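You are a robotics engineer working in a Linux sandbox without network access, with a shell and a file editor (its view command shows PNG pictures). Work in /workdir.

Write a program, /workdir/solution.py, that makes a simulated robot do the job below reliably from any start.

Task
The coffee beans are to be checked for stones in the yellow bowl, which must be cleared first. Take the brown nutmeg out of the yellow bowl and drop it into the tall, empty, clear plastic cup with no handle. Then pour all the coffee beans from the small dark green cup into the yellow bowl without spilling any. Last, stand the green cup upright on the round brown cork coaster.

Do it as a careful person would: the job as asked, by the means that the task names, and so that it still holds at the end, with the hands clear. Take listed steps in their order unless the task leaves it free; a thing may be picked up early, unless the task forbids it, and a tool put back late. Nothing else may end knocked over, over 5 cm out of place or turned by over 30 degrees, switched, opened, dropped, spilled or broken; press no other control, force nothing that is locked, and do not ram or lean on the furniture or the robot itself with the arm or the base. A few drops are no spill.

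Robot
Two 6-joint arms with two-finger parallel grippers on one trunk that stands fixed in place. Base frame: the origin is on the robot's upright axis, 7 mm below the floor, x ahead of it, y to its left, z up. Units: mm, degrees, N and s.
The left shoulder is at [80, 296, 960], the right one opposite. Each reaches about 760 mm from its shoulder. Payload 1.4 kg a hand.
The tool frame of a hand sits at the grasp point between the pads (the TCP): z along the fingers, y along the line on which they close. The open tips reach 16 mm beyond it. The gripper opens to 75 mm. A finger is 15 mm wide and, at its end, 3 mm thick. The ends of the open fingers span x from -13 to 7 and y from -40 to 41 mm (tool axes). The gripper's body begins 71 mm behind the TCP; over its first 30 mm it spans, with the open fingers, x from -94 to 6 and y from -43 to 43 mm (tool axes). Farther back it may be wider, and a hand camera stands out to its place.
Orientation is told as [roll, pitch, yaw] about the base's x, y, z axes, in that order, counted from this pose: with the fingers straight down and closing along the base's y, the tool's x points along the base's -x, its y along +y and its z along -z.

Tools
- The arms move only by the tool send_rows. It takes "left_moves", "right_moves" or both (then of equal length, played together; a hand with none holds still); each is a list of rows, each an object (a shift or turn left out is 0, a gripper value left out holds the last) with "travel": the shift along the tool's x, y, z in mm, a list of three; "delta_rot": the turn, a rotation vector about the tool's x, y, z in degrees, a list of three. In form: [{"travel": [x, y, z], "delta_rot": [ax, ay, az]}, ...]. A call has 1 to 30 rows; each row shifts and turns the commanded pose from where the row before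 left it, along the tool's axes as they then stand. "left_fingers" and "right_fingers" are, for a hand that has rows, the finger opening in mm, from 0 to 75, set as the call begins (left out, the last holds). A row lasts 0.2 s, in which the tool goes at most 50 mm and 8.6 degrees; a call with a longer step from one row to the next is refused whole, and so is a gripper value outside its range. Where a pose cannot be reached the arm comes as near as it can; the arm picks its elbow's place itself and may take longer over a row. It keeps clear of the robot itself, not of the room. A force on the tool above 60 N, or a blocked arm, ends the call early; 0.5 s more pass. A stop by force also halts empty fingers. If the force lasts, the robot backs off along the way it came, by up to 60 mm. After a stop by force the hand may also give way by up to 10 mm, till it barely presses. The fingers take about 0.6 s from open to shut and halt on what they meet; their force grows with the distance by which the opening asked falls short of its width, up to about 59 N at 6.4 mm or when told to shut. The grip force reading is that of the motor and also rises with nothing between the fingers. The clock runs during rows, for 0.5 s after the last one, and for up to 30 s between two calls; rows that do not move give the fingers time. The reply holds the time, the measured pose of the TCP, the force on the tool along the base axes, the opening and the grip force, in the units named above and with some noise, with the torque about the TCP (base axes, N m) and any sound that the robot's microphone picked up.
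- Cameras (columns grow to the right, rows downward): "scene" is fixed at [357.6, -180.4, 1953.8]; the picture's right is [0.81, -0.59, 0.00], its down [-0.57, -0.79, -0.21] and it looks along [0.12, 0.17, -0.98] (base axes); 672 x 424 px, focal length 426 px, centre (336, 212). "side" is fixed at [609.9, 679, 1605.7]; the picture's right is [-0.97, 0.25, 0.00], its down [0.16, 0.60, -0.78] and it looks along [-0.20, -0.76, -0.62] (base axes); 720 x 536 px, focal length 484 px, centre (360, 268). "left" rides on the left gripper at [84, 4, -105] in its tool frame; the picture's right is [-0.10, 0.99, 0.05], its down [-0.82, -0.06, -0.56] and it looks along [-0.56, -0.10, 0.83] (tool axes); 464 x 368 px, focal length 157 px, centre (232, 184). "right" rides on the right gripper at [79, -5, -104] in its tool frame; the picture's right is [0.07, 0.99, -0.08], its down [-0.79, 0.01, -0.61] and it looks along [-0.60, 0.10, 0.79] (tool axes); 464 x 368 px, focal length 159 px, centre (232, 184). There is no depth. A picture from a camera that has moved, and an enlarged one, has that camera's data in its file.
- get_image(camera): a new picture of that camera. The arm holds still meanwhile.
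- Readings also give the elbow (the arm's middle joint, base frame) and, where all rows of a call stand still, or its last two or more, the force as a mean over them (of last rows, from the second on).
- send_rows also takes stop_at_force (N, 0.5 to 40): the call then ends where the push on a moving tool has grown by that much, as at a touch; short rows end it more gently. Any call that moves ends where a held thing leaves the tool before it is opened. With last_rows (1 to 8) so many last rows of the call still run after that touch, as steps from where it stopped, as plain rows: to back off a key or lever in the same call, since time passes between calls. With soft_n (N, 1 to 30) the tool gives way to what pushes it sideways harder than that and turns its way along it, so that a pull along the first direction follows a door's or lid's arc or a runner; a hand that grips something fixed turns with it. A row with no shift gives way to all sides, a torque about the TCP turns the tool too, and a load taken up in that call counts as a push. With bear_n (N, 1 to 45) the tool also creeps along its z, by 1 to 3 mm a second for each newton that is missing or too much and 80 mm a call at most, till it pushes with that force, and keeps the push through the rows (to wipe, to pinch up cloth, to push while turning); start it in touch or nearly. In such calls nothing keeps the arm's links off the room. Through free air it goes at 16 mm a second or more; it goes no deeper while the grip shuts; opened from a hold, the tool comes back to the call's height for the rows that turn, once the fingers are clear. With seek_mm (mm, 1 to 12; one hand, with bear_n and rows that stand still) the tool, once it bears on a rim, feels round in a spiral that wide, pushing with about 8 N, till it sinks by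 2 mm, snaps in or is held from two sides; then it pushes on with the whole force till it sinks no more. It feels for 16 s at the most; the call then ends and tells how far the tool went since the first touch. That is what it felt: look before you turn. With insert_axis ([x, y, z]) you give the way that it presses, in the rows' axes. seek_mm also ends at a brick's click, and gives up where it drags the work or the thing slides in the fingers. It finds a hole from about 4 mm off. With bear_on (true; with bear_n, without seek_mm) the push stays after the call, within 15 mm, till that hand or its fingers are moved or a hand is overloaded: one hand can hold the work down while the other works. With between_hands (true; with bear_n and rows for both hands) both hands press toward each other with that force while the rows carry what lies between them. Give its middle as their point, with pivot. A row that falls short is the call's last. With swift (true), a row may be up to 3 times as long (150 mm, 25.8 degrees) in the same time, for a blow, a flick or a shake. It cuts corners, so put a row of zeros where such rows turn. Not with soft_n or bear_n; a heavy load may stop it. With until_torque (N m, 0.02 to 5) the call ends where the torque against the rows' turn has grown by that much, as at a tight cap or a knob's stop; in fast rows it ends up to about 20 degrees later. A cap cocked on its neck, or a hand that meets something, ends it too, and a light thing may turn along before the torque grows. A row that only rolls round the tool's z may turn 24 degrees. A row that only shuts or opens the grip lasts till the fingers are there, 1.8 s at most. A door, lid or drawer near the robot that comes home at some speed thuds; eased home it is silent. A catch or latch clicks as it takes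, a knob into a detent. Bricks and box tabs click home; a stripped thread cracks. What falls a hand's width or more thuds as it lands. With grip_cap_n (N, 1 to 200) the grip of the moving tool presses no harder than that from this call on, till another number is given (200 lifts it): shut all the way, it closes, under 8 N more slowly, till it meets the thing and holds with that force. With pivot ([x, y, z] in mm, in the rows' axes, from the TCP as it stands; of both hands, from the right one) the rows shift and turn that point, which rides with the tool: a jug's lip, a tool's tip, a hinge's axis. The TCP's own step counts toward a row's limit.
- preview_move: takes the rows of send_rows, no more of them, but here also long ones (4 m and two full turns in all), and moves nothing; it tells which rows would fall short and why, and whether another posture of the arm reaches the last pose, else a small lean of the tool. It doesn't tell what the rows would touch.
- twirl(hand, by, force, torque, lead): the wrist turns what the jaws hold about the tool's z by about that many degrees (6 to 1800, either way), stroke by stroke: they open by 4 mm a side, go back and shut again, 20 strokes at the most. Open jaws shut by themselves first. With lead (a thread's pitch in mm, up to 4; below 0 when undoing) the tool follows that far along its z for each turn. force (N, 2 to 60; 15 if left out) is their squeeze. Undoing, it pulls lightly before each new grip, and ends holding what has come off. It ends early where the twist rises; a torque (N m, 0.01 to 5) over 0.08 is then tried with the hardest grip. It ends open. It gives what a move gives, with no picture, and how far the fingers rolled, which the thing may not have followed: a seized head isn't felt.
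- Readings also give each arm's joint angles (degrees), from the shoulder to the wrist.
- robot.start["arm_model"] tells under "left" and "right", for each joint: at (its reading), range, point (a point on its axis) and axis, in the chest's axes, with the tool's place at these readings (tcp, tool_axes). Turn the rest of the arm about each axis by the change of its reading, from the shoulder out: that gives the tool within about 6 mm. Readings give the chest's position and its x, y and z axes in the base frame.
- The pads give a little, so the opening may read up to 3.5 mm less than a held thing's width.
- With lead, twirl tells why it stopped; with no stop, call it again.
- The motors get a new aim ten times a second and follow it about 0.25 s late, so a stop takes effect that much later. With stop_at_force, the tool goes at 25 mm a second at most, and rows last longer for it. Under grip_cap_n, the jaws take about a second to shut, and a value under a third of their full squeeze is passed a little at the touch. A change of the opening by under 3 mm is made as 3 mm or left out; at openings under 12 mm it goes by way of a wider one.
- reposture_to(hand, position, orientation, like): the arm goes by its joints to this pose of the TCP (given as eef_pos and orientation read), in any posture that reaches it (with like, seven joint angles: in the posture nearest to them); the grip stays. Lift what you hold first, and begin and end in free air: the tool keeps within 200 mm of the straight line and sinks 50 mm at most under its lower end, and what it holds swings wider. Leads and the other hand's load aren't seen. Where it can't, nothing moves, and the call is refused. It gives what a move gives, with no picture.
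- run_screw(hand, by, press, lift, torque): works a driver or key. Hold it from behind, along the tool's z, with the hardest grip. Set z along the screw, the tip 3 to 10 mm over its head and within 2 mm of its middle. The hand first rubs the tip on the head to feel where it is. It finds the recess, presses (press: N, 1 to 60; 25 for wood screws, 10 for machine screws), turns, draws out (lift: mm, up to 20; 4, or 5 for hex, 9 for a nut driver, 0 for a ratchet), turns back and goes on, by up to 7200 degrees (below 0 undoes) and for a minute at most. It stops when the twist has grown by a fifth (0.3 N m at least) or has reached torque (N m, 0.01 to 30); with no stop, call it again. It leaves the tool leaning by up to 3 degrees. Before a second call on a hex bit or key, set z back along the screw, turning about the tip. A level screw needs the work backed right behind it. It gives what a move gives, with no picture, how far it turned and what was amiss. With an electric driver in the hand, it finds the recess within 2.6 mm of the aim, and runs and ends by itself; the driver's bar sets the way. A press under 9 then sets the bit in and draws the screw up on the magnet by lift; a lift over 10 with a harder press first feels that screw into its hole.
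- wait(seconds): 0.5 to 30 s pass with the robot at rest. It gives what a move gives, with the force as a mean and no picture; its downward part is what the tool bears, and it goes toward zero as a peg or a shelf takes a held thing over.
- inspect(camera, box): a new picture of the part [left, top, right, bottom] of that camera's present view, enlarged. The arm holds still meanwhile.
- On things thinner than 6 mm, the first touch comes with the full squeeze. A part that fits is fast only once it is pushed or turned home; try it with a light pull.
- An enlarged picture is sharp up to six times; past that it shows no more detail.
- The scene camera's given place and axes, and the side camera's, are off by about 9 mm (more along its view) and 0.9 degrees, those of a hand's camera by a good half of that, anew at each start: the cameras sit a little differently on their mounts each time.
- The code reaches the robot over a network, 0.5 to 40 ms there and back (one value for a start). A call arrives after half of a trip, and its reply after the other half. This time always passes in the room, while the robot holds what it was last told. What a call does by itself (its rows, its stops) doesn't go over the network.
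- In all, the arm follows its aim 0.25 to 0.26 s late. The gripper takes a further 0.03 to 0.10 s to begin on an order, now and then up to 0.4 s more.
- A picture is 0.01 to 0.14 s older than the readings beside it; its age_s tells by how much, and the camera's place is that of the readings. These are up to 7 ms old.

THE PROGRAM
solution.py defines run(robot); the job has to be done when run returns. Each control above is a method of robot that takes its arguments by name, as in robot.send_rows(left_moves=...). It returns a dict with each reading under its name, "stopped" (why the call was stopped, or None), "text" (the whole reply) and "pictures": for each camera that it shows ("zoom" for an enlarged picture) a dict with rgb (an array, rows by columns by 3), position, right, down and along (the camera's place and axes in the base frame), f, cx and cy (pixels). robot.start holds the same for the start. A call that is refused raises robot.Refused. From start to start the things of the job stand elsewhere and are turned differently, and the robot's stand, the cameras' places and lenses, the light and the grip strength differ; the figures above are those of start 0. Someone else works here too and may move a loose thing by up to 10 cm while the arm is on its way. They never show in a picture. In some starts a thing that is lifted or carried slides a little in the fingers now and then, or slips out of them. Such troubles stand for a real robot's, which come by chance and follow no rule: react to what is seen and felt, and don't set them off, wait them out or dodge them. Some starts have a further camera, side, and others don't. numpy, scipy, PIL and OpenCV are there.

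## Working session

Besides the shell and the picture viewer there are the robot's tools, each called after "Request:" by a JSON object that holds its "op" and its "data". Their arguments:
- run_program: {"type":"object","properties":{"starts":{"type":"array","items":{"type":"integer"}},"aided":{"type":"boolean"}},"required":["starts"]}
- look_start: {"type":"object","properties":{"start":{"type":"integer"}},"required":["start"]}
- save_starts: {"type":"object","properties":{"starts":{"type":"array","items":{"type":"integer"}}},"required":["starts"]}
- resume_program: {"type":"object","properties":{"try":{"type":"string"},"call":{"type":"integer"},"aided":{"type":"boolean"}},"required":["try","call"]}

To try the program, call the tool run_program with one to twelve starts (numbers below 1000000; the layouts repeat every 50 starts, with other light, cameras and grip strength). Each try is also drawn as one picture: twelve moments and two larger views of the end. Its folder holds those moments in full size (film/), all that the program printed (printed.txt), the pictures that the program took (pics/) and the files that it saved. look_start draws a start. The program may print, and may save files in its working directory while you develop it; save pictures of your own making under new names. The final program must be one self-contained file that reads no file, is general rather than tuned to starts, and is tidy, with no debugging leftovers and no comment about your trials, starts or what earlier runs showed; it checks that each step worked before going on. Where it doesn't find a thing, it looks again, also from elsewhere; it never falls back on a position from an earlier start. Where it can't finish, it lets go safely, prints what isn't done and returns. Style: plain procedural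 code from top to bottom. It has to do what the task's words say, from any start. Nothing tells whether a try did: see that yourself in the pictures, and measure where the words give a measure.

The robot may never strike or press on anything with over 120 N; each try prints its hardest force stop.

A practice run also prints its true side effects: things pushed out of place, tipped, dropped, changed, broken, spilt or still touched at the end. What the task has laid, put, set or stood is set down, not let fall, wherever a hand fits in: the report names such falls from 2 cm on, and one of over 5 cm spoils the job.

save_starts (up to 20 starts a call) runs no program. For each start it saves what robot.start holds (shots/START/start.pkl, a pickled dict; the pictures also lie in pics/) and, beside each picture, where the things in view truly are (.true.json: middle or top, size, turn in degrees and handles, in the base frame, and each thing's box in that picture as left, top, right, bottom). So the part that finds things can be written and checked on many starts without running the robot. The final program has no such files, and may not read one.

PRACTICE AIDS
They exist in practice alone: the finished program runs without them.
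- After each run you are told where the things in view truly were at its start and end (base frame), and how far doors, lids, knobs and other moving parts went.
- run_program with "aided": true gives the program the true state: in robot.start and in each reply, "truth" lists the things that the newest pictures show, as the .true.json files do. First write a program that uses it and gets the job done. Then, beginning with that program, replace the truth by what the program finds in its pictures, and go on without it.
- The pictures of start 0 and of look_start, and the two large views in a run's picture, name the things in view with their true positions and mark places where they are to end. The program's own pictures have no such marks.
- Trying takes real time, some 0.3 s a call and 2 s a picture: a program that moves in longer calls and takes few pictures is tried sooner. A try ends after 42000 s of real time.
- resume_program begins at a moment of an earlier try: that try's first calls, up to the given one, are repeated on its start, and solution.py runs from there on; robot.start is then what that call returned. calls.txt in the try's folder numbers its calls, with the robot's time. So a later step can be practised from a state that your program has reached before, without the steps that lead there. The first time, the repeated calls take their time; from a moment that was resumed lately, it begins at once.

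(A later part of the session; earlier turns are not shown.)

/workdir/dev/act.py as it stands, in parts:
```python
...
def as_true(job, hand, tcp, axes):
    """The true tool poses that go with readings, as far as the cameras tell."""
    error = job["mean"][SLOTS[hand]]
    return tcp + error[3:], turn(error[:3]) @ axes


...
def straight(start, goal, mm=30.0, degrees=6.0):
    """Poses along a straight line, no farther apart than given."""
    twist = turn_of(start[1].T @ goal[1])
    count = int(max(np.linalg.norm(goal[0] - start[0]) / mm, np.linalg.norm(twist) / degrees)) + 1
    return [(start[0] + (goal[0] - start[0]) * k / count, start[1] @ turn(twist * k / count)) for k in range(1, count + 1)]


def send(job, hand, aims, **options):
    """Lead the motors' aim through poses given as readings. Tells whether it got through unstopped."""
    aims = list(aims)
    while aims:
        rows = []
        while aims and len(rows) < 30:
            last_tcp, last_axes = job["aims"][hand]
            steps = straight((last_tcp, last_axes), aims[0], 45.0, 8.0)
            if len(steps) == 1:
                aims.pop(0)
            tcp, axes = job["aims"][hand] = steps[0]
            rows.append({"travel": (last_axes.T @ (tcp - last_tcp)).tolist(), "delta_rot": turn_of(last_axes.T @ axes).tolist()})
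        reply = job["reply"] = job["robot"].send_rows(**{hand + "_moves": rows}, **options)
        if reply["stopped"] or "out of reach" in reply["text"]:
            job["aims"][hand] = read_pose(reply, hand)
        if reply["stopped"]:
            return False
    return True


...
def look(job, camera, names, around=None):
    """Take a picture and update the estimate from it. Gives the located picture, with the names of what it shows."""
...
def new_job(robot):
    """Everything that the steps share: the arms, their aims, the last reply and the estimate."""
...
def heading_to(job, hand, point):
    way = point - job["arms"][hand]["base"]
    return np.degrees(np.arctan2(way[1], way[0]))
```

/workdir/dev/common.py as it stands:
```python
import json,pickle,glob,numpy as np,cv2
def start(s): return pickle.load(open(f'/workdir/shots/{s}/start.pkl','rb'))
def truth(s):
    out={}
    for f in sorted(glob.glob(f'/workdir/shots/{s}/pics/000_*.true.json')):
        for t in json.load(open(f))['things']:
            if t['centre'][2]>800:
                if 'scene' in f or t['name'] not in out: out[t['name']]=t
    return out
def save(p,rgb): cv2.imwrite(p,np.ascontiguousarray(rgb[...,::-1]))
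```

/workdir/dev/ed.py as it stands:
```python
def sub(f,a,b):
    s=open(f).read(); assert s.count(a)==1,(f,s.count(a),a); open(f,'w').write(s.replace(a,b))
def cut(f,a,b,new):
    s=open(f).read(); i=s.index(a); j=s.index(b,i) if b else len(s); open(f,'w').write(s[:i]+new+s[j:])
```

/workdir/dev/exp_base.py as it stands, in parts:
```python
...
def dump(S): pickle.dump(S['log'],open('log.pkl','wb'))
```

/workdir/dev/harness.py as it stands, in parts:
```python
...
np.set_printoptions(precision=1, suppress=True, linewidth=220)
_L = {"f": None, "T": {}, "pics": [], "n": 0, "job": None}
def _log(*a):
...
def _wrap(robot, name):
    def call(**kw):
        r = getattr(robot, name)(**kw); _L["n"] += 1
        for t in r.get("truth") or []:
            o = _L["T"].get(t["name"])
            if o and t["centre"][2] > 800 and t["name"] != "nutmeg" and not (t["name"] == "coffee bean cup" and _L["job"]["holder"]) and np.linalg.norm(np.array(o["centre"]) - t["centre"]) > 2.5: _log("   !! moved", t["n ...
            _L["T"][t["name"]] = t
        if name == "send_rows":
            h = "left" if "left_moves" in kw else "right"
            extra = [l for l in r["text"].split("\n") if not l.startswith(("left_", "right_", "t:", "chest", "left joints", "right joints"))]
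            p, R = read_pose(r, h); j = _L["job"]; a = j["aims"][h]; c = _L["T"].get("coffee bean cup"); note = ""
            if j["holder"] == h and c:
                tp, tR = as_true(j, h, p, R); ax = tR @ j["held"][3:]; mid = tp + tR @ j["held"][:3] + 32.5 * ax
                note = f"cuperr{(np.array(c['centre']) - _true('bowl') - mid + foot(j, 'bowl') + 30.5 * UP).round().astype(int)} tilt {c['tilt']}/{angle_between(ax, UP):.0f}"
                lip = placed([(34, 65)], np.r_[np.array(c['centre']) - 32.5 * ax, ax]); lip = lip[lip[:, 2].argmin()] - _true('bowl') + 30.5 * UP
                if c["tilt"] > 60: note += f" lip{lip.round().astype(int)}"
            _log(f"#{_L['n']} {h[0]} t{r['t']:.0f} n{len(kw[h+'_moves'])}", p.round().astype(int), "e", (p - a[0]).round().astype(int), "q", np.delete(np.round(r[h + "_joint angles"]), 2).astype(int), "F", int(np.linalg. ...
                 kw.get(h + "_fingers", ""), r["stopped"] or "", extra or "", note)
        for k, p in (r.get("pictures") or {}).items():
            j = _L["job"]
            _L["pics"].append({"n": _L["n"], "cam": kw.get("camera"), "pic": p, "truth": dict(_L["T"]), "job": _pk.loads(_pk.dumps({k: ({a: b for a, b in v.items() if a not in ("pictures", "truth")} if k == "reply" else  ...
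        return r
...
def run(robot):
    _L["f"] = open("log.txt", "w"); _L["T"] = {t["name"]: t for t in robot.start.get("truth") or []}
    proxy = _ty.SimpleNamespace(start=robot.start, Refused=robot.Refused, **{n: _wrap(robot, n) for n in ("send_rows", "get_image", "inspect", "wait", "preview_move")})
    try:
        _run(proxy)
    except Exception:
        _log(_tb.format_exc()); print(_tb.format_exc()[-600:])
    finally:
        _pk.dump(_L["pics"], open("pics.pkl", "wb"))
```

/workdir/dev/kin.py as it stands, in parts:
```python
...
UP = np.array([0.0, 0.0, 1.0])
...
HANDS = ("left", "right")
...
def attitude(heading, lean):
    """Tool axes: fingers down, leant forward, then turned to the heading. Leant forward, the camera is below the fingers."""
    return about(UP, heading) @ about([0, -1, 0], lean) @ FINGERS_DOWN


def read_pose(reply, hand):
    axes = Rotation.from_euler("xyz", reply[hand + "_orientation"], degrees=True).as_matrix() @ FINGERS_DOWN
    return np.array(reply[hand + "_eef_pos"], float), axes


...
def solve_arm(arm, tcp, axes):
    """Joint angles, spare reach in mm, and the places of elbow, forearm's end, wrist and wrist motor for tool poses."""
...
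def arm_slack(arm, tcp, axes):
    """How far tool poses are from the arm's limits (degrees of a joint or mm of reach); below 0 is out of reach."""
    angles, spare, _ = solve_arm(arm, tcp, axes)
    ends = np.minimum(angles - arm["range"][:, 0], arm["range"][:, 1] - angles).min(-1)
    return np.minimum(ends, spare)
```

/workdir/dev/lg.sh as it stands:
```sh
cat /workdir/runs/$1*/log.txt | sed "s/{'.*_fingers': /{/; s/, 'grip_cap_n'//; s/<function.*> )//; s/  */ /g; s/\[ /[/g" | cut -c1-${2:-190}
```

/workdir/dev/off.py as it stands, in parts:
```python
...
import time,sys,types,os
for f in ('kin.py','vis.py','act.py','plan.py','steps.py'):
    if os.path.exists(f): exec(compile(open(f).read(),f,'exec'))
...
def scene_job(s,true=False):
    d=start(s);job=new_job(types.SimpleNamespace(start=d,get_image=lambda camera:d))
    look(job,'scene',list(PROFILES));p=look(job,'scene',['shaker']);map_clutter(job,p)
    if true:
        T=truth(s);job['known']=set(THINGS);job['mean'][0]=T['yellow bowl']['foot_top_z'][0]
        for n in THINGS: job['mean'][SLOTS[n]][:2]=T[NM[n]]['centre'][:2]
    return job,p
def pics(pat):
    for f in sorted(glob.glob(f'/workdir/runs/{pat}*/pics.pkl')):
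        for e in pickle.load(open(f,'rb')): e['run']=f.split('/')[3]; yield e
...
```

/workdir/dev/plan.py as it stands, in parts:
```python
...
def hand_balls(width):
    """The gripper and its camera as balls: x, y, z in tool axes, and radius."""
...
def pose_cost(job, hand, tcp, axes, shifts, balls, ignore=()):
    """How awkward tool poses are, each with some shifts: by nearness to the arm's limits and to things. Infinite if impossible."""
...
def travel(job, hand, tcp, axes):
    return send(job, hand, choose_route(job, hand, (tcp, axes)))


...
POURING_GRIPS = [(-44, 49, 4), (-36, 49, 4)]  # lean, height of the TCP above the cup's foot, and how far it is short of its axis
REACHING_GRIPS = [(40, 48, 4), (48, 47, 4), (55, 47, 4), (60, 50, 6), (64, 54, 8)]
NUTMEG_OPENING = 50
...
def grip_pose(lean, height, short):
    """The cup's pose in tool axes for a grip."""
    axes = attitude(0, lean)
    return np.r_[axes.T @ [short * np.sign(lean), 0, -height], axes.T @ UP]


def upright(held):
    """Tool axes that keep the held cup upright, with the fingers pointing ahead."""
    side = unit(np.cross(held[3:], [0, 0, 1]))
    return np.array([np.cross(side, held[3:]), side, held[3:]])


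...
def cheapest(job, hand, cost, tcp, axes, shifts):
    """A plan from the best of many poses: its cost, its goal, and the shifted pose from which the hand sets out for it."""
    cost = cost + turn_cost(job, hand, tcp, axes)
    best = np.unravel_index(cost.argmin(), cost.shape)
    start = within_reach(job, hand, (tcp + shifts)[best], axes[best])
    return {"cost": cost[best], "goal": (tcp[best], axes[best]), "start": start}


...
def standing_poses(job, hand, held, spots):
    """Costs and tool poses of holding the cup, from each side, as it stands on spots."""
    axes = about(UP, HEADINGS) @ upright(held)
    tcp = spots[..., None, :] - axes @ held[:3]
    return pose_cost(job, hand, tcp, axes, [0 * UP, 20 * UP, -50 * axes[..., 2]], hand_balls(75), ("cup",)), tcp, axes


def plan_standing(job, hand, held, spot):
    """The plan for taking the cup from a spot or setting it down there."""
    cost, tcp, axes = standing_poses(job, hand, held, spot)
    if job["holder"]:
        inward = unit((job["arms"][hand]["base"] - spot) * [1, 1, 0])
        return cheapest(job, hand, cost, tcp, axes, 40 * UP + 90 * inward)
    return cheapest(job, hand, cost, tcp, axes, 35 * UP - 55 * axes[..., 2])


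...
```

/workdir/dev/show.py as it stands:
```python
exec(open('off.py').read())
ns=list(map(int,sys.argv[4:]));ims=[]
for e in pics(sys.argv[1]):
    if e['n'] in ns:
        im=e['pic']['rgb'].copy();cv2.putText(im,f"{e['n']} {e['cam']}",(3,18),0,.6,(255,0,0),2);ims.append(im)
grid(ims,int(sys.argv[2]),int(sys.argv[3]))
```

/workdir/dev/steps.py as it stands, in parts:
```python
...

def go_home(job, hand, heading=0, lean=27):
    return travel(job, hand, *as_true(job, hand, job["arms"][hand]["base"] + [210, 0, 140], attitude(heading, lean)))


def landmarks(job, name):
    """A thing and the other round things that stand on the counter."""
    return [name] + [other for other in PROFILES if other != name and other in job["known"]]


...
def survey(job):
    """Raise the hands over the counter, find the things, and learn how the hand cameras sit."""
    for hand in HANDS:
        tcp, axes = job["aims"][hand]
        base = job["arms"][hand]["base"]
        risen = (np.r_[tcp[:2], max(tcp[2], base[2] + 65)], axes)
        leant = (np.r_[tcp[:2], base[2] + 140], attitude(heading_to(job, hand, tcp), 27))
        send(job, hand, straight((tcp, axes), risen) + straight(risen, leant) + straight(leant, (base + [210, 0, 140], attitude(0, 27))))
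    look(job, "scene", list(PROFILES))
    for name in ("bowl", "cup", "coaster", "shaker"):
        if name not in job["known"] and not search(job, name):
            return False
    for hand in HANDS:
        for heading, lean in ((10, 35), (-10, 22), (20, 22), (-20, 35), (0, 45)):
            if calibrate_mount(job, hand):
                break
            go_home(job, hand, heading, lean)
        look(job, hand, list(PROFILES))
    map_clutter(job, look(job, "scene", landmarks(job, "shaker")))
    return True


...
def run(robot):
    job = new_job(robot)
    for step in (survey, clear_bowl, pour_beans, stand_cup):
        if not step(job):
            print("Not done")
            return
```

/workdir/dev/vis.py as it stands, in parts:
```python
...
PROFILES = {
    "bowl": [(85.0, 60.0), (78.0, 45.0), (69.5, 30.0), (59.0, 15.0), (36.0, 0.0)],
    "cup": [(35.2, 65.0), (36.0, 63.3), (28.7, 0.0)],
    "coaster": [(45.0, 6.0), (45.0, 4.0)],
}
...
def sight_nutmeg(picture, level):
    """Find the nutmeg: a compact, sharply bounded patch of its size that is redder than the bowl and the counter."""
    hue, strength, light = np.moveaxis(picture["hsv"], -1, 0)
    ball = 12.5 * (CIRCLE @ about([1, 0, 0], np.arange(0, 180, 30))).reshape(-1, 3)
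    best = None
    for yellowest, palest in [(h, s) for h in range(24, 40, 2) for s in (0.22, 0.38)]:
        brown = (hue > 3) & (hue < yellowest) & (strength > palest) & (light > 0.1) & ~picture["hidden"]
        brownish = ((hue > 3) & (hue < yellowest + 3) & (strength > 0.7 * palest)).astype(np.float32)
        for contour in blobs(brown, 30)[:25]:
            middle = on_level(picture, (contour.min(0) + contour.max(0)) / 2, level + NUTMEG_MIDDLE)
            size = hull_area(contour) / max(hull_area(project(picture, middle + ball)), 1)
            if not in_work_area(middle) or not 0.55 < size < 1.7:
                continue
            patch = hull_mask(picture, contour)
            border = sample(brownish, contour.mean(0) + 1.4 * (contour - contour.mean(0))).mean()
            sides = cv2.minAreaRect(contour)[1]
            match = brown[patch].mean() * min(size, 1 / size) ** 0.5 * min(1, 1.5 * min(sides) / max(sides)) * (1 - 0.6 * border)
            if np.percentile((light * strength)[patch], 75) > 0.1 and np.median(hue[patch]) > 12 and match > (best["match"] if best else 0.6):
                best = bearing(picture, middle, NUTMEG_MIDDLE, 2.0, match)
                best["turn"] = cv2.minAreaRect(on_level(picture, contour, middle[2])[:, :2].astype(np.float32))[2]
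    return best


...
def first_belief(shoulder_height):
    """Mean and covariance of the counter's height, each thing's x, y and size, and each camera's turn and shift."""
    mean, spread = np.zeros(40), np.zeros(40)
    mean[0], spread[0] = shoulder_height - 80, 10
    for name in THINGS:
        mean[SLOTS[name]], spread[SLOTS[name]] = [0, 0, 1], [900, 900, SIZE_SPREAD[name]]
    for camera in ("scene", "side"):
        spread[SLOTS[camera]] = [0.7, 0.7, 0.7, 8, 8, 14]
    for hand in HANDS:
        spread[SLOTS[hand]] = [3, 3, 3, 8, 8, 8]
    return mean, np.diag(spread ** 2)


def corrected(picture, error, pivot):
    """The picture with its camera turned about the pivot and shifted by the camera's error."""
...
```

```bash
cd /workdir/dev && sh lg.sh 010_start131 210 | sed -n '/clear_bowl/,$p'
```

```text
 == clear_bowl () -> True 4.9s
#44 l t46 n12 [268 301 1103] e [-2 1 3] q [0 -20 93 82 90 0] F 2 w 74.9 
 == travel (left,[265.7 304.8 1109.3],arr) -> True 0.2s
#45 LOOK scene bowl(0.99)[-4.2 5.8]x1.005 cup(0.97)[-3.5 7.6]x1.001 z 874.9 err [-0.2 1.1 -0. 4.2 -6.4 -19.2] [7]
 == find (bowl) -> . 0.2s
#46 LOOK scene cup(0.91)[-3.1 7.7]x1.002 bowl(1.05)[-3.8 6. ]x1.005 coaster(0.98)[-4.9 8.8]x1.075 z 875.0 err [-0.1 1. -0.1 3.8 -6.9 -19.5] [12]
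 == find (cup) -> . 0.2s
 == choose_grip (((83.60,left,[-31.2 0. 38. 0.7 0. -0.7]),(94.44,right,[-31.2 0. 38. 0.7 0. -0.7]))) -> None 0.0s
 == choose_grip (list14) -> (7.60,left,[36.2 0. 30.2 -0.8 0. -0.6]) 0.0s
 == choose_stopover (left,[36.2 0. 30.2 -0.8 0. -0.6],((83.60,left,[-31.2 0. 38. 0.7 0. -0.7]),(94.44,right,[-31.2 0. 38. 0.7 0. -0.7]))) -> (96.97,[584. 128. 875.]) 0.2s
#47 l t49 n2 [268 301 1102] e [-2 1 3] q [0 -20 93 82 90 0] F 2 w 74.9 75 
#48 l t54 n23 [613 82 975] e [-8 3 -4] q [22 35 76 14 92 2] F 9 w 74.9 
 == travel (left,[616.8 83.5 988.5],arr) -> True 0.2s
#49 LOOK scene bowl(1.05)[-3.7 6.4]x1.006 coaster(0.99)[-4.4 9.6]x1.075 z 874.9 err [-0.1 1. -0.1 3.7 -7.6 -19.4] [8]
#50 LOOK left cup(0.92)[-2. 6.5]x0.999 coaster(0.89)[-3.3 9.4]x1.077 z 876.1 err [1.1 1.2 -0.8 -9.4 18.4 -2.5] [16]
 == approach (left,cup,f) -> {cost:6.11,goal:([660.3 66.9 923.1],arr),start:([617.9 82.3 989.7],arr)} 0.5s
#51 l t56 n4 [625 66 950] e [-8 4 -4] q [23 40 72 13 93 3] F 3 w 74.9 
#52 LOOK left cup(1.18)[-2. 7.]x0.999 z 876.5 err [1.4 1. -0.2 -8.6 16.6 -4.5] [3]
#53 l t57 n1 [626 65 953] e [-6 1 -6] q [23 40 71 13 92 3] F 1 w 74.9 
#54 l t57 n1 [627 65 957] e [-6 0 -3] q [23 40 70 14 92 3] F 4 w 74.9 
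#55 l t59 n6 [662 52 926] e [-7 1 -2] q [23 51 58 15 92 3] F 11 w 74.9 
#56 LOOK left cup(1.39)[-3.8 9.5]x0.999 z 876.8 err [1.5 0.9 0.2 -7.1 15.3 -5.5] [5]
#57 l t60 n1 [662 52 927] e [-5 -1 -3] q [23 51 58 15 92 3] F 1 w 74.9 
#58 l t61 n1 [662 54 927] e [-5 -1 -5] q [22 51 58 15 91 3] F 5 w 74.9 
#59 l t62 n5 [662 54 927] e [-5 0 -5] q [22 51 58 15 91 3] F 2 w 69.8 0 
#60 l t64 n3 [652 56 937] e [-10 3 -22] q [22 51 55 22 91 3] F 3 w 69.8 cuperr[0 -2 0] tilt 3/3
#61 l t64 n1 [653 58 955] e [-10 3 -18] q [22 51 51 26 91 3] F 13 w 69.8 cuperr[-1 -4 1] tilt 3/3
 == measure_held_cup () -> True 0.0s
 == take_cup (left,[36.2 0. 30.2 -0.8 0. -0.6]) -> True 0.8s
#63 l t68 n17 [487 144 951] e [-10 0 -14] q [21 8 116 4 93 4] F 6 w 69.8 cuperr[0 -5 2] tilt 3/4
 == travel (left,[490.1 158.3 959.6],arr) -> True 0.3s
#64 LOOK scene bowl(0.99)[-3.5 6.1]x1.005 z 876.7 err [-0. 1. -0.1 4.2 -8. -18.5] [3]
#65 LOOK left z 876.7 err [1.5 0.9 0.2 -7.3 15.4 -5.5] []
 == approach (left,bowl,f) -> {cost:3.30,goal:([575.6 130.3 919.6],arr),start:([490.1 158.3 959.6],arr)} 0.6s
 == measure_held_cup () -> True 0.0s
#67 l t70 n6 [572 117 937] e [-11 2 -10] q [20 27 96 5 93 4] F 9 w 69.8 cuperr[0 -5 2] tilt 2/2
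#68 l t71 n1 [578 116 945] e [-11 1 -10] q [20 27 93 7 93 4] F 6 w 69.8 cuperr[0 -4 2] tilt 2/2
#69 l t73 n6 [577 115 926] e [-6 0 2] q [20 28 97 1 93 4] F 0 w 69.5 cuperr[1 -3 2] tilt 1/1
#70 l t74 n2 [579 114 925] e [-4 -1 6] q [20 28 97 -1 93 4] F 5 w 69.8 cuperr[1 -3 2] tilt 0/1
#71 l t76 n3 [578 115 923] e [-4 0 4] q [20 28 97 -1 93 4] F 2 w 74.9 75 cuperr[1 -4 4] tilt 0/1
#72 l t78 n7 [538 127 954] e [-1 2 -5] q [20 18 104 4 93 5] F 4 w 74.9 
#73 l t79 n4 [528 131 990] e [-4 3 -13] q [20 14 100 13 93 5] F 4 w 74.9 
#74 LOOK left cup(0.96)[-2. 6.9]x0.998 coaster(1.02)[-3.6 9.1]x1.075 z 876.5 err [2.1 1.5 0.2 -7.2 13.4 -5.7] [16]
 == set_cup_down ([584. 128. 875.]) -> True 0.7s
#75 l t83 n18 [271 302 1103] e [1 2 3] q [0 -20 93 82 90 0] F 3 w 74.9 
 == travel (left,[262.9 313.4 1094.3],arr) -> True 0.2s
#76 LOOK scene bowl(0.99)[-3.8 6. ]x1.005 cup(0.96)[-2.6 8.5]x0.999 z 876.6 err [-0. 1. -0.1 4.3 -8. -18.7] [7]
 == find (bowl) -> . 0.2s
#77 LOOK scene cup(0.90)[-2.4 7.8]x1.000 coaster(0.98)[-4.6 8.5]x1.075 z 876.7 err [-0. 1. -0.1 4.2 -8.1 -18.8] [9]
 == find (cup) -> . 0.2s
 == choose_grip (((84.27,left,[-31.2 0. 38. 0.7 0. -0.7]),(94.44,right,[-31.2 0. 38. 0.7 0. -0.7]))) -> (110.79,left,[-31.2 0. 38. 0.7 0. -0.7]) 0.0s
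#78 l t86 n2 [271 302 1103] e [1 2 3] q [0 -20 93 82 90 0] F 1 w 74.9 75 
#79 l t92 n29 [536 92 1004] e [-4 3 -2] q [40 52 40 81 132 -96] F 7 w 74.9 
 == travel (left,[533.2 103.6 1000.2],arr) -> True 0.2s
#80 LOOK scene cup(1.15)[-3.6 9.3]x0.998 coaster(0.99)[-3.5 8.6]x1.076 z 876.6 err [-0. 0.9 -0.1 3.3 -8.3 -19. ] [25, 22, 6, 6, 25, 19, 16, 22]
#81 LOOK left cup(0.96)[-3.8 9.3]x0.997 coaster(0.98)[-4.1 8.2]x1.075 z 876.8 err [1.3 2.4 -0.7 -0.3 14. 5.6] [11]
 == approach (left,cup,f) -> {cost:10.78,goal:([577.4 124.4 925.8],arr),start:([545.7 99.3 1000.4],arr)} 0.7s
#82 l t94 n6 [548 86 957] e [-6 0 2] q [40 55 46 72 133 -96] F 2 w 74.9 
#83 LOOK left cup(1.06)[-3.3 10. ]x0.997 z 877.0 err [1.1 2.5 -0.4 -0.7 12.7 4.9] [11]
#84 l t95 n1 [548 88 944] e [-7 -1 -10] q [39 55 49 70 133 -97] F 6 w 74.9 
#85 l t96 n1 [550 92 949] e [-6 0 -15] q [39 55 48 71 133 -98] F 7 w 74.9 
#86 l t97 n1 [551 90 958] e [-5 -1 -11] q [39 55 46 72 133 -98] F 10 w 74.9 
#87 l t98 n6 [573 112 921] e [-6 0 0] q [36 56 54 60 133 -102] F 6 w 74.9 
#88 LOOK left z 877.0 err [1.1 2.5 -0.4 -0.7 12.7 4.9] []
#89 l t99 n1 [573 112 921] e [-6 0 0] q [36 55 54 60 133 -102] F 2 w 74.9 
#90 l t100 n1 [573 114 918] e [-6 -1 -3] q [35 55 55 60 133 -102] F 3 w 74.9 
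 !! moved coffee bean cup [584.0, 118.0, 903.0] [582.0, 120.0, 903.0]
#91 l t102 n5 [573 113 917] e [-6 -1 -5] q [35 55 55 59 133 -102] F 5 w 65.2 0 
#92 l t103 n3 [567 116 931] e [-7 3 -18] q [35 55 52 65 132 -102] F 3 w 65.2 cuperr[1 -5 -1] tilt 3/4
#93 l t104 n1 [567 115 946] e [-6 3 -14] q [36 55 49 68 132 -102] F 3 w 65.2 cuperr[2 -4 0] tilt 3/3
 == measure_held_cup () -> True 0.1s
 == take_cup (left,[-31.2 0. 38. 0.7 0. -0.7]) -> True 0.9s
#95 l t109 n21 [538 -195 982] e [-4 6 -10] q [53 60 40 29 106 -108] F 7 w 65.2 cuperr[3 3 -11] tilt 43/44
 == travel (left,[540.8 -187.9 996.7],arr) -> True 0.3s
#96 LOOK scene bowl(1.01)[-3.6 6.2]x1.004 z 877.0 err [-0. 1. -0.1 3.7 -8.5 -19.8] [4]
#97 LOOK left bowl(1.21)[-3.7 6. ]x1.005 z 876.8 err [2.1 1.9 -0.7 5.1 17.4 -4.5] [6]
 == approach (left,bowl,f) -> {cost:78.70,start:([534.1 -182.3 993.5],arr),tilts:arr,poses:list91} 1.6s
 == measure_held_cup () -> True 0.1s
 !! moved yellow bowl [553.0, -143.0, 901.0] [550.0, -146.0, 901.0]
#99 l t111 n2 [528 -195 980] e [-1 4 -25] q [54 58 43 29 106 -106] F 11 w 65.2 cuperr[1 1 -3] tilt 43/43
#100 l t112 n1 [525 -197 1000] e [-2 4 -18] q [54 58 39 32 106 -106] F 15 w 65.2 cuperr[0 0 -2] tilt 44/43
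#101 l t114 n6 [529 -200 994] e [-6 2 -28] q [53 54 48 20 100 -95] F 5 w 65.2 cuperr[-1 0 -4] tilt 58/57
#102 l t116 n6 [531 -193 993] e [-5 2 -28] q [51 49 60 7 94 -82] F 16 w 65.2 cuperr[-1 0 -6] tilt 72/72 lip[-7 -9 76]
#103 l t118 n10 [532 -188 987] e [-4 1 -29] q [49 48 64 4 88 -71] F 7 w 65.2 cuperr[-1 2 -6] tilt 83/82 lip[-8 -7 65]
#104 l t121 n10 [532 -180 980] e [-6 3 -29] q [46 46 68 0 80 -59] F 3 w 65.2 cuperr[-1 2 -6] tilt 93/92 lip[-5 -6 52]
#105 l t123 n10 [534 -173 971] e [-6 3 -28] q [43 46 72 -7 72 -46] F 6 w 65.2 cuperr[0 2 -7] tilt 103/102 lip[-6 -6 39]
#106 l t126 n10 [536 -166 970] e [-5 2 -26] q [41 44 78 -18 70 -32] F 6 w 65.2 cuperr[0 1 -8] tilt 113/113 lip[-7 -6 36]
#107 l t128 n10 [533 -153 982] e [-3 1 -25] q [38 43 85 -30 64 -19] F 8 w 65.2 cuperr[2 0 -9] tilt 122/122 lip[-5 -3 46]
#108 l t131 n10 [532 -144 999] e [-2 2 -23] q [39 41 93 -48 70 -12] F 4 w 65.2 cuperr[5 0 -10] tilt 132/132 lip[-1 0 63]
#109 l t135 n19 [525 -196 1006] e [-4 4 -6] q [54 56 43 29 105 -106] F 11 w 65.2 cuperr[1 1 -2] tilt 45/45
 == measure_held_cup () -> True 0.0s
 == pour () -> True 1.7s
 == pour_beans () -> True 7.6s
#111 LOOK scene coaster(0.98)[-3.5 8.3]x1.075 z 876.8 err [-0. 0.9 -0.2 3.3 -8.5 -19.7] [4]
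 == find (coaster) -> . 0.1s
 == choose_stopover (left,[-25.2 0. 37.6 0.7 -0. -0.7],list14) -> (34.97,[488. 56. 876.8]) 1.5s
#112 l t142 n21 [394 79 961] e [-4 0 -5] q [55 24 96 58 132 -90] F 2 w 65.2 cuperr[-1 -3 11] tilt 1/2
 == travel (left,[403.9 96.4 961.6],arr) -> True 0.3s
#113 LOOK scene bowl(0.99)[-3. 7.6]x1.005 z 876.9 err [-0. 0.9 -0.2 3.3 -8.6 -19.8] [5]
#114 LOOK left z 876.9 err [2.1 2. -0.7 3.9 16.1 -4.4] []
 == approach (left,bowl,f) -> {cost:9.20,goal:([482.1 51.8 921.6],arr),start:([403.9 96.4 961.6],arr)} 0.5s
 == measure_held_cup () -> True 0.0s
#116 l t144 n5 [471 38 945] e [-8 2 -3] q [50 41 73 59 131 -96] F 11 w 65.2 cuperr[-2 -5 10] tilt 2/2
#117 l t145 n6 [471 36 923] e [-7 0 -1] q [50 42 76 55 131 -96] F 2 w 65.2 cuperr[-1 -4 10] tilt 2/2
#118 l t146 n2 [470 37 919] e [-8 1 -1] q [50 43 76 55 131 -96] F 2 w 65.2 cuperr[-2 -4 11] tilt 2/2
#119 l t147 n2 [471 36 917] e [-7 0 1] q [50 43 77 54 131 -96] F 2 w 65.2 cuperr[-2 -4 10] tilt 2/2
#120 l t148 n2 [472 36 916] e [-6 0 4] q [50 43 77 53 132 -96] F 2 w 65.2 cuperr[-2 -4 11] tilt 2/1
#121 l t150 n3 [472 36 915] e [-6 1 3] q [50 43 77 53 132 -96] F 2 w 74.9 75 cuperr[-1 -5 11] tilt 0/1
 !! moved coffee bean cup [483.0, 44.0, 903.0] [479.0, 46.0, 903.0]
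#122 l t151 n7 [441 21 948] e [-4 4 -11] q [54 42 70 66 131 -91] F 3 w 74.9 
#123 l t153 n4 [437 15 1004] e [-2 2 -4] q [55 42 58 79 131 -90] F 8 w 74.9 
#124 LOOK left cup(0.99)[-7.3 10.5]x0.995 bowl(1.04)[-3. 7.6]x1.005 z 877.0 err [0.4 3.9 -1. 3.3 18.5 8.5] [26, 26, 13, 13, 26, 12, 12, 26]
 == set_cup_down ([488. 56. 876.8]) -> True 0.9s
#125 l t160 n30 [283 272 1089] e [-1 1 1] q [11 -14 91 83 92 -9] F 2 w 74.9 
#126 l t162 n6 [270 301 1102] e [0 1 2] q [0 -20 93 82 90 0] F 5 w 74.9 
 == travel (left,[273.4 318.5 1108.5],arr) -> True 0.2s
#127 LOOK scene cup(0.94)[-2.2 6.7]x0.996 coaster(1.06)[-4.1 8.5]x1.075 z 876.9 err [-0. 0.9 -0.1 3.5 -8.7 -19.7] [13]
 == find (cup) -> . 0.3s
#128 LOOK scene coaster(0.98)[-3.8 8.6]x1.075 cup(0.99)[-1.7 6.4]x0.996 z 876.9 err [0. 0.9 -0.1 3.5 -8.9 -19.6] [11]
 == find (coaster) -> . 0.2s
 == choose_grip (list14) -> (13.58,left,[36.2 0. 30.2 -0.8 0. -0.6]) 0.0s
#129 l t163 n2 [270 301 1102] e [0 1 2] q [0 -20 93 82 90 0] F 3 w 74.9 75 
#130 l t168 n20 [426 67 987] e [-3 2 3] q [33 -2 122 2 90 0] F 1 w 74.9 
 == travel (left,[437.2 80.6 990.4],arr) -> True 0.2s
#131 LOOK scene cup(1.26)[0.4 5.2]x0.992 coaster(1.05)[-4.3 9.1]x1.076 z 876.7 err [0.1 1. -0.1 4. -9.5 -18.8] [24, 21, 5, 5, 24, 19, 16, 21]
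#132 LOOK left cup(0.93)[0.5 5.1]x0.991 z 876.8 err [3.6 4.7 -1.9 4. 17.6 -0.6] [7]
 == approach (left,cup,f) -> {cost:4.67,goal:([476.2 53.4 923.8],arr),start:([439.3 79.2 990.4],arr)} 0.7s
#133 l t170 n4 [435 60 953] e [-5 1 3] q [32 3 127 -10 89 0] F 3 w 74.9 
#134 LOOK left cup(1.11)[0.9 5.6]x0.991 z 876.8 err [3.6 1.9 -1.5 -0.7 16.2 -2.9] [9]
#135 l t170 n1 [439 63 950] e [-6 2 -2] q [31 4 125 -7 87 0] F 5 w 74.9 
#136 l t171 n1 [444 61 954] e [-6 2 -2] q [31 5 123 -6 87 0] F 7 w 74.9 
#137 l t172 n5 [468 42 921] e [-9 4 -6] q [31 15 119 -10 87 1] F 4 w 74.9 
#138 LOOK left cup(0.86)[0.6 5.5]x0.991 z 876.9 err [3.2 1.4 -2.4 0.3 17.2 -4.3] [3]
#139 l t174 n2 [470 39 926] e [-6 2 -7] q [32 15 117 -9 88 1] F 2 w 74.9 
#140 l t174 n1 [475 36 934] e [-6 2 0] q [31 15 116 -8 87 1] F 4 w 74.9 
#141 l t175 n1 [475 37 930] e [-7 2 0] q [31 16 116 -8 87 1] F 2 w 74.9 
#142 l t177 n5 [475 37 930] e [-6 2 0] q [31 16 116 -8 87 1] F 1 w 69.1 0 
#143 l t178 n3 [466 42 940] e [-9 5 -18] q [31 14 113 0 87 2] F 4 w 69.1 cuperr[-5 2 0] tilt 3/3
#144 l t179 n1 [476 38 963] e [-6 4 -9] q [31 14 109 3 87 2] F 3 w 69.1 cuperr[-5 0 0] tilt 2/2
 == measure_held_cup () -> True 0.0s
 == take_cup (left,[36.2 0. 30.2 -0.8 0. -0.6]) -> True 0.9s
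#146 l t182 n12 [595 206 964] e [-8 1 -11] q [8 25 93 9 85 0] F 5 w 69.1 cuperr[-8 -7 1] tilt 3/2
 == travel (left,[603.7 222.9 971.3],arr) -> True 0.3s
#147 LOOK scene coaster(1.08)[-4.3 8.8]x1.075 z 876.9 err [0.1 1. -0.2 4. -9.6 -19.2] [2]
#148 LOOK left z 876.9 err [3.2 1.4 -2.4 0.3 17.2 -4.3] []
 == approach (left,coaster,f) -> {cost:4.36,goal:([693. 210.1 931.3],arr),start:([603.9 222.8 971.3],arr)} 0.5s
 == measure_held_cup () -> True 0.0s
#150 l t184 n5 [685 193 948] e [-7 0 -10] q [8 47 60 19 85 0] F 13 w 69.1 cuperr[-8 -6 1] tilt 3/2
#151 l t184 n1 [686 194 956] e [-8 1 -9] q [8 47 58 21 85 0] F 12 w 69.1 cuperr[-8 -7 1] tilt 3/2
 !! moved coaster [702.0, 200.0, 874.0] [713.0, 198.0, 874.0]
#152 l t186 n6 [690 193 936] e [-3 0 2] q [8 48 63 14 85 0] F 2 w 69.1 cuperr[-8 -7 1] tilt 1/0
 !! moved coaster [713.0, 198.0, 874.0] [717.0, 198.0, 874.0]
#153 l t187 n2 [693 193 936] e [0 0 7] q [8 48 64 12 85 0] F 10 w 69.1 cuperr[-7 -6 0] tilt 1/1
#154 l t189 n3 [693 192 937] e [1 -1 7] q [8 48 64 11 85 0] F 0 w 74.9 75 cuperr[-7 -6 -1] tilt 0/1
#155 l t191 n7 [651 202 958] e [-3 0 -14] q [8 37 76 12 84 0] F 10 w 74.9 
#156 l t192 n4 [643 204 1004] e [-3 0 -18] q [8 34 69 22 84 0] F 2 w 74.9 
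#157 LOOK left cup(0.82)[7.1 15.1]x0.991 z 876.9 err [3.1 2.2 -2.3 0.6 17. -3.9] [7]
 == set_cup_down () -> True 0.7s
#158 l t197 n21 [272 300 1102] e [2 0 2] q [0 -20 93 81 90 0] F 1 w 74.9 
 == travel (left,[270.7 317. 1096.1],arr) -> True 0.2s
#159 LOOK scene cup(0.95)[-3.1 9.6]x0.992 z 876.5 err [0.1 0.9 -0.2 3.5 -9.6 -18.5] [8]
 == find (cup) -> . 0.1s
 == stand_cup () -> True 5.2s
```

```bash
cd /workdir/dev && python3 show.py 010_start131 3 420 88 114 148 149 157 159; echo 'def run(robot):
    print(robot.start["right_eef_pos"], robot.start["right_joint angles"], [(t["name"], t["centre"], t.get("size")) for t in robot.start["truth"] if "towel" in t["name"]])
    robot.wait(seconds=1)' > ../solution.py
```

```text
(no output)
```

View /workdir/dev/m.png

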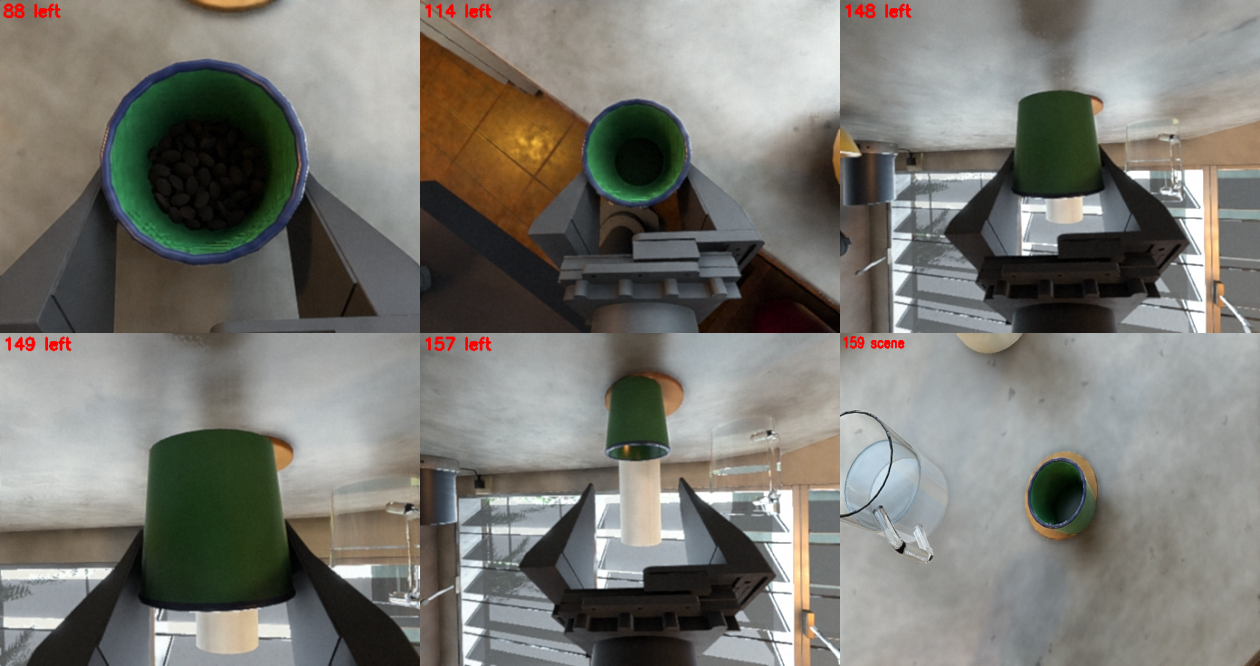

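Request:
{"op": "run_program", "data": {"starts": [108], "aided": true}}

```text
start 108: the program ran to its end; ended at 2 s after 1 calls; force stops 0; side effects: none; picture: runs/011_start108/film.png
truly, at the start (base frame, mm): nutmeg middle [665.0, -63.0, 902.0], turned -85.0 degrees; shaker cup middle [593.0, -253.0, 963.0], turned 29.0 degrees; coffee bean cup middle [650.0, 112.0, 921.0], turned -111.0 degrees; yellow bowl middle [665.0, -63.0, 919.0], turned -85.0 degrees; coaster middle [624.0, 235.0, 891.0], turned -20.0 degrees; tall glass middle [539.0, 238.0, 656.0], turned -16.0 degrees; coffee tin middle [617.0, 504.0, 934.0], turned -68.0 degrees; glass middle [547.0, -225.0, 636.0], turned 152.0 degrees; plate middle [572.0, 445.0, 676.0], turned -44.0 degrees; ramekin middle [557.0, -335.0, 611.0], turned -77.0 degrees; plate middle [571.0, 445.0, 670.0], turned 45.0 degrees; plate middle [571.0, 444.0, 664.0], turned -119.0 degrees; tall glass middle [553.0, 152.0, 656.0], turned 36.0 degrees; plate middle [572.0, 445.0, 658.0], turned -20.0 degrees; plate middle [571.0, 444.0, 652.0], turned 132.0 degrees; plate middle [572.0, 445.0, 647.0], turned -96.0 degrees
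truly, at the end (base frame, mm): nutmeg middle [665.0, -63.0, 902.0], turned -85.0 degrees; shaker cup middle [593.0, -253.0, 963.0], turned 29.0 degrees; coffee bean cup middle [650.0, 112.0, 921.0], turned -111.0 degrees; yellow bowl middle [665.0, -63.0, 919.0], turned -85.0 degrees; coaster middle [624.0, 235.0, 891.0], turned -20.0 degrees; tall glass middle [539.0, 238.0, 656.0], turned -16.0 degrees; coffee tin middle [617.0, 504.0, 934.0], turned -68.0 degrees; glass middle [547.0, -225.0, 636.0], turned 152.0 degrees; plate middle [572.0, 445.0, 676.0], turned -44.0 degrees; ramekin middle [557.0, -335.0, 611.0], turned -77.0 degrees; plate middle [571.0, 445.0, 670.0], turned 45.0 degrees; plate middle [571.0, 444.0, 664.0], turned -119.0 degrees; tall glass middle [553.0, 152.0, 656.0], turned 36.0 degrees; plate middle [572.0, 445.0, 658.0], turned -20.0 degrees; plate middle [571.0, 444.0, 652.0], turned 132.0 degrees; plate middle [572.0, 445.0, 647.0], turned -96.0 degrees
[397.8, -297.5, 884.5] [0.3, 26.7, 0.0, 93.3, 59.7, 89.7, -0.3] []
```

```bash
cd /workdir/dev && ls ../runs/010_start108 ../runs/010_start108/film | head -40; python3 - <<'E'
exec(open('off.py').read())
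seen={}
for e in pics('0*'):
    for n,t in e['truth'].items():
        if 'towel' in n: seen[(e['run'],n)]=t
for k,v in seen.items(): print(k,{a:b for a,b in v.items() if a in('centre','size','yaw','foot_top_z')})
import json
for f in sorted(glob.glob('/workdir/shots/*/pics/*.true.json')):
    d=json.load(open(f))
    for t in (d if isinstance(d,list) else d.get('things',[])):
        if 'red towel' in t['name']: print(f.split('/')[3],f.split('/')[-1],t['centre'],t.get('size'),t.get('yaw'))
E
```

```text
../runs/010_start108:
calls.txt
film
film.png
log.txt
pics
pics.pkl
printed.txt
solution.py

../runs/010_start108/film:
00_0s.png
01_4s.png
02_17s.png
03_30s.png
04_44s.png
05_55s.png
06_71s.png
07_84s.png
08_104s.png
09_121s.png
10_147s.png
11_162s.png
```

```bash
cd /workdir/dev && python3 - <<'E'
from PIL import Image
im=Image.open('../runs/010_start108/film.png');print(im.size)
w,h=im.size
im.crop((0,int(h*0.58),w,h)).save('m.png')
E
```

```text
(1280, 1000)
```

View /workdir/dev/m.png

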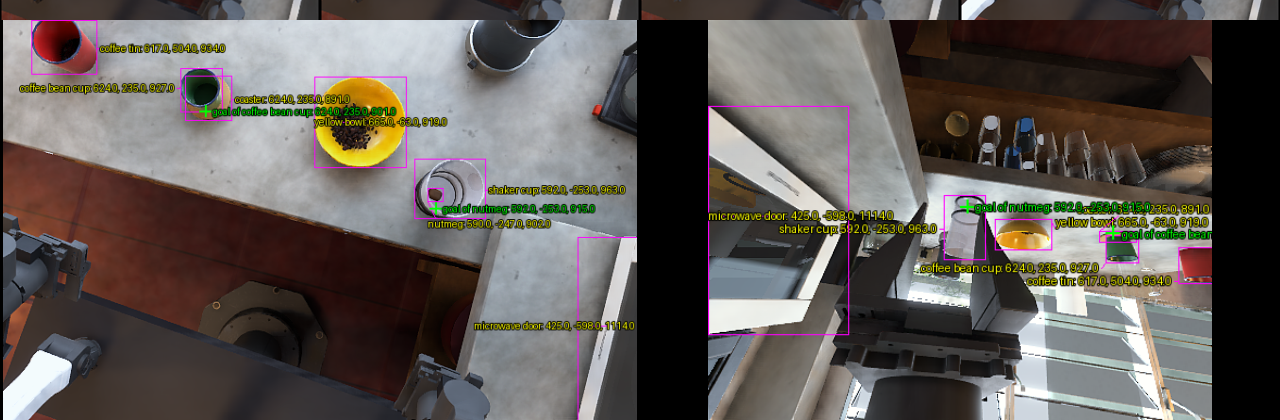

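```bash
cd /workdir/dev && sh lg.sh 010_start108 150 | grep " r t" | cut -c1-100 | head -30; python3 - <<'E'
exec(open('off.py').read())
job,_=scene_job(36,True)
arm=job['arms']['right']
for g in [(40,48,4),(48,47,4),(55,47,4),(60,50,6),(64,54,8),(64,54,12),(68,58,12),(75,58,12),(90,50,12)]:
    held=grip_pose(*g);axes=upright(held)
    r=np.arange(500,800.);spots=arm['base']*[1,1,0]+r[:,None]*[1,0,0]+UP*878
    out=[]
    for up in (0,20):
        s=arm_slack(arm,spots-axes@held[:3]+up*UP,np.array([axes]*len(r)));out.append(r[s>0].max())
    b=hand_balls(75);low=((b[:,:3]-held[:3])@axes.T)[:,2]-b[:,3]
    print(g,out,low.min().round(1))
D=[]
for s in range(50):
    T=truth(s)
    D.append([s]+[min(np.linalg.norm(np.array(T[n]['centre'][:2])-job['arms'][h]['base'][:2]) for h in HANDS) for n in('coffee bean cup','coaster','yellow bowl','shaker cup')])
D=np.array(D)
for k in (1,2,3,4): print(D[np.argsort(-D[:,k])[:7]][:,[0,k]].round().tolist())
E
```

```text
#2 r t3 n15 [397 -298 1009] e [127 2 -91] q [0 25 67 87 90 0] F 2 w 74.9 ['right hand out of reach, 
#10 r t9 n2 [397 -298 1010] e [0 0 1] q [0 25 67 88 90 0] F 2 w 0.0 0 
#12 r t10 n2 [397 -298 1010] e [0 0 1] q [0 25 67 88 90 0] F 0 w 74.9 75 
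#14 r t14 n14 [269 -299 1101] e [-1 1 1] q [-4 -28 100 74 82 -11] F 3 w 74.9 
#15 r t15 n2 [269 -299 1101] e [-1 0 0] q [-4 -28 101 74 82 -11] F 3 w 0.0 0 
#17 r t16 n2 [269 -299 1101] e [-1 1 0] q [-4 -28 101 74 82 -11] F 1 w 74.9 75 
#23 r t19 n2 [269 -299 1101] e [-1 1 0] q [-4 -28 101 74 82 -11] F 0 w 50.0 50 
#24 r t24 n25 [646 -71 1021] e [0 -2 7] q [23 52 33 43 97 7] F 2 w 50.0 
#32 r t28 n4 [666 -62 943] e [1 -1 14] q [23 54 48 25 97 7] F 5 w 50.0 
#33 r t28 n1 [665 -61 932] e [0 -1 10] q [23 54 49 24 97 7] F 3 w 50.0 
#34 r t30 n3 [666 -61 913] e [0 0 11] q [23 55 53 20 97 7] F 12 w 50.0 
#35 r t32 n5 [666 -61 913] e [0 0 11] q [23 55 53 20 97 7] F 7 w 26.3 0 
#36 r t34 n8 [643 -71 1011] e [1 0 -14] q [23 52 36 42 96 7] F 2 w 26.3 
#38 r t38 n13 [597 -245 1084] e [2 2 -7] q [7 25 63 39 97 7] F 3 w 26.3 
#43 r t40 n1 [598 -249 1098] e [-1 2 8] q [7 26 59 43 97 7] F 1 w 26.3 
#44 r t41 n1 [598 -252 1078] e [-1 1 -1] q [7 26 62 40 97 7] F 3 w 26.3 
#45 r t42 n5 [598 -250 1029] e [-1 1 -5] q [7 25 75 29 97 7] F 7 w 26.3 
#46 r t44 n4 [598 -251 1030] e [0 1 -5] q [7 25 76 29 97 7] F 2 w 44.3 44.3 ['heard: thud'] 
#47 r t45 n4 [597 -251 1093] e [-2 1 5] q [7 26 60 42 96 7] F 10 w 44.3 
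#48 r t50 n18 [273 -298 1102] e [3 2 2] q [1 -21 94 80 90 1] F 1 w 44.3 
(40, 48, 4) [np.float64(629.0), np.float64(621.0)] 32.9
(48, 47, 4) [np.float64(664.0), np.float64(657.0)] 32.9
(55, 47, 4) [np.float64(692.0), np.float64(686.0)] 20.1
(60, 50, 6) [np.float64(712.0), np.float64(707.0)] 10.6
(64, 54, 8) [np.float64(727.0), np.float64(722.0)] 4.6
(64, 54, 12) [np.float64(731.0), np.float64(726.0)] 4.6
(68, 58, 12) [np.float64(743.0), np.float64(738.0)] -1.1
(75, 58, 12) [np.float64(762.0), np.float64(759.0)] -17.7
(90, 50, 12) [np.float64(788.0), np.float64(787.0)] -58.0
[[36.0, 708.0], [45.0, 686.0], [49.0, 678.0], [29.0, 668.0], [17.0, 657.0], [22.0, 654.0], [35.0, 652.0]]
[[40.0, 705.0], [47.0, 676.0], [48.0, 661.0], [49.0, 656.0], [31.0, 650.0], [4.0, 648.0], [35.0, 641.0]]
[[8.0, 650.0], [11.0, 624.0], [22.0, 612.0], [43.0, 604.0], [13.0, 595.0], [27.0, 594.0], [10.0, 590.0]]
[[35.0, 581.0], [49.0, 575.0], [12.0, 558.0], [16.0, 555.0], [8.0, 535.0], [40.0, 514.0], [21.0, 504.0]]
```

```bash
cd /workdir/dev && python3 - <<'E'
from ed import *
sub('harness.py','''            if j["holder"] == h and c:''','''            _L["rows"].append({"h": h, "rows": kw[h + "_moves"], "aim": a, "pose": (p, R), "q": np.delete(r[h + "_joint angles"], 2), "arm": j["arms"][h], "F": r[h + "_wrist_force"], "holder": j["holder"], "stopped": r["stopped"], "n": _L["n"]})
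            if j["holder"] == h and c:''')
sub('harness.py','"pics": [], ','"pics": [], "rows": [], ')
sub('harness.py','''        _pk.dump(_L["pics"], open("pics.pkl", "wb"))''','''        _pk.dump(_L["pics"], open("pics.pkl", "wb")); _pk.dump(_L["rows"], open("rows.pkl", "wb"))''')
sub('harness.py','''and t["name"] != "nutmeg" and not''','''and not (t["name"] == "nutmeg" and any(9 < r[h + "_width"] < 47 for h in HANDS)) and not''')
sub('act.py','''            job["aims"][hand] = read_pose(reply, hand)
        if reply["stopped"]:
            return False''','''            job["aims"][hand] = read_pose(reply, hand)
            return False''')
cut('steps.py','''    for hand in HANDS:
        tcp, axes = job["aims"][hand]
        base =''','''    look(job, "scene", list(PROFILES))''','''    for hand in HANDS:
        tcp, axes = job["aims"][hand]
        risen = (tcp + 60 * UP, axes)
        rest = rest_pose(job, hand)
        send(job, hand, straight((tcp, axes), risen) + straight(risen, rest) + straight(rest, home_pose(job, hand)))
''')
cut('steps.py','def go_home','def landmarks','''def home_pose(job, hand, heading=0, lean=27):
    """The reading at which a hand is drawn back, out of the fixed cameras' way, and its own camera overlooks the counter."""
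    return job["arms"][hand]["base"] + [210, 0, 140], attitude(heading, lean)


def rest_pose(job, hand):
    """The reading at which a hand is well above the counter, straight over where it began."""
    tcp = read_pose(job["robot"].start, hand)[0]
    return np.r_[tcp[:2], job["arms"][hand]["base"][2] + 90], attitude(heading_to(job, hand, tcp), 20)


def go_home(job, hand, heading=0, lean=27):
    return travel(job, hand, *as_true(job, hand, *home_pose(job, hand, heading, lean)))


''')
sub('steps.py','''            print("Not done")
            return
''','''            print("Not done")
            break
    for hand in HANDS:
        travel(job, hand, *as_true(job, hand, *rest_pose(job, hand)))
''')
sub('vis.py','range(24, 40, 2)','range(24, 46, 2)')
sub('plan.py','(64, 54, 8)]','(64, 54, 8), (66, 57, 11)]')
sub('plan.py','''    return pose_cost(job, hand, tcp, axes, [0 * UP, 20 * UP, -50 * axes[..., 2]], hand_balls(75), ("cup",)), tcp, axes''','''    return pose_cost(job, hand, tcp, axes, [0 * UP, 12 * UP, -50 * axes[..., 2]], hand_balls(75), ("cup",)), tcp, axes''')
sub('plan.py','''        return cheapest(job, hand, cost, tcp, axes, 40 * UP + 90 * inward)''','''        return cheapest(job, hand, cost, tcp, axes, 40 * UP + 90 * inward if held[3] > 0 else 60 * UP)''')
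E
cat t9.py; python3 t9.py 010_start131 cup 88; python3 - <<'E'
exec(open('/workdir/dev/off.py').read())
import os
R=[]
for s in range(50):
    d=start(s);job=new_job(types.SimpleNamespace(start=d))
    for h in HANDS:
        tcp,axes=job['aims'][h];risen=(tcp+60*UP,axes);rest=rest_pose(job,h)
        P=straight((tcp,axes),risen)+straight(risen,rest)+straight(rest,home_pose(job,h))
        R.append([s,*tcp,min(arm_slack(job['arms'][h],*p) for p in P),solve_arm(job['arms'][h],*rest)[0][1],d[h+'_joint angles'][1]])
R=np.array(R);print(R.min(0),R.max(0));print(R[1::2].min(0),R[1::2].max(0))
E
```

```text
exec(open('off.py').read())
name=sys.argv[2]
for e in pics(sys.argv[1]):
    if e['n']!=int(sys.argv[3]): continue
    job=e['job'];p=prepared(job,e['cam'],e['pic']);z=table_height(job);im=p['rgb'].copy();im[p['hidden']]//=2
    for c in coloured_patches(p,name,z):
        f=fit_outline(p,name,c,UP,.03);print(len(c),f and (f['match'],f['fill'],f['pose'][:3]-foot(job,name),f['pose'][3:]*57));im[c[:,1],c[:,0]]=(0,0,255)
        if f: cv2.polylines(im,[cv2.convexHull(project(p,placed(PROFILES[name],f['pose'])).round().astype(np.int32))],True,(255,0,0))
    save('m.png',im)
658 (np.float32(1.0479866), np.float64(0.9996383564692464), array([13. ,  0.5,  4.5]), array([-16. ,   0.2,  56.9]))
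[   0.   179.6 -530.7  883.7  -14.9  -13.9    1.3] [  49.   399.5  459.8 1034.7    8.2    7.9   26.8]
[   0.   179.6 -530.7  883.7  -14.5  -13.6    1.3] [  49.   398.4 -244.  1034.7    8.1    7.6   26.8]
```

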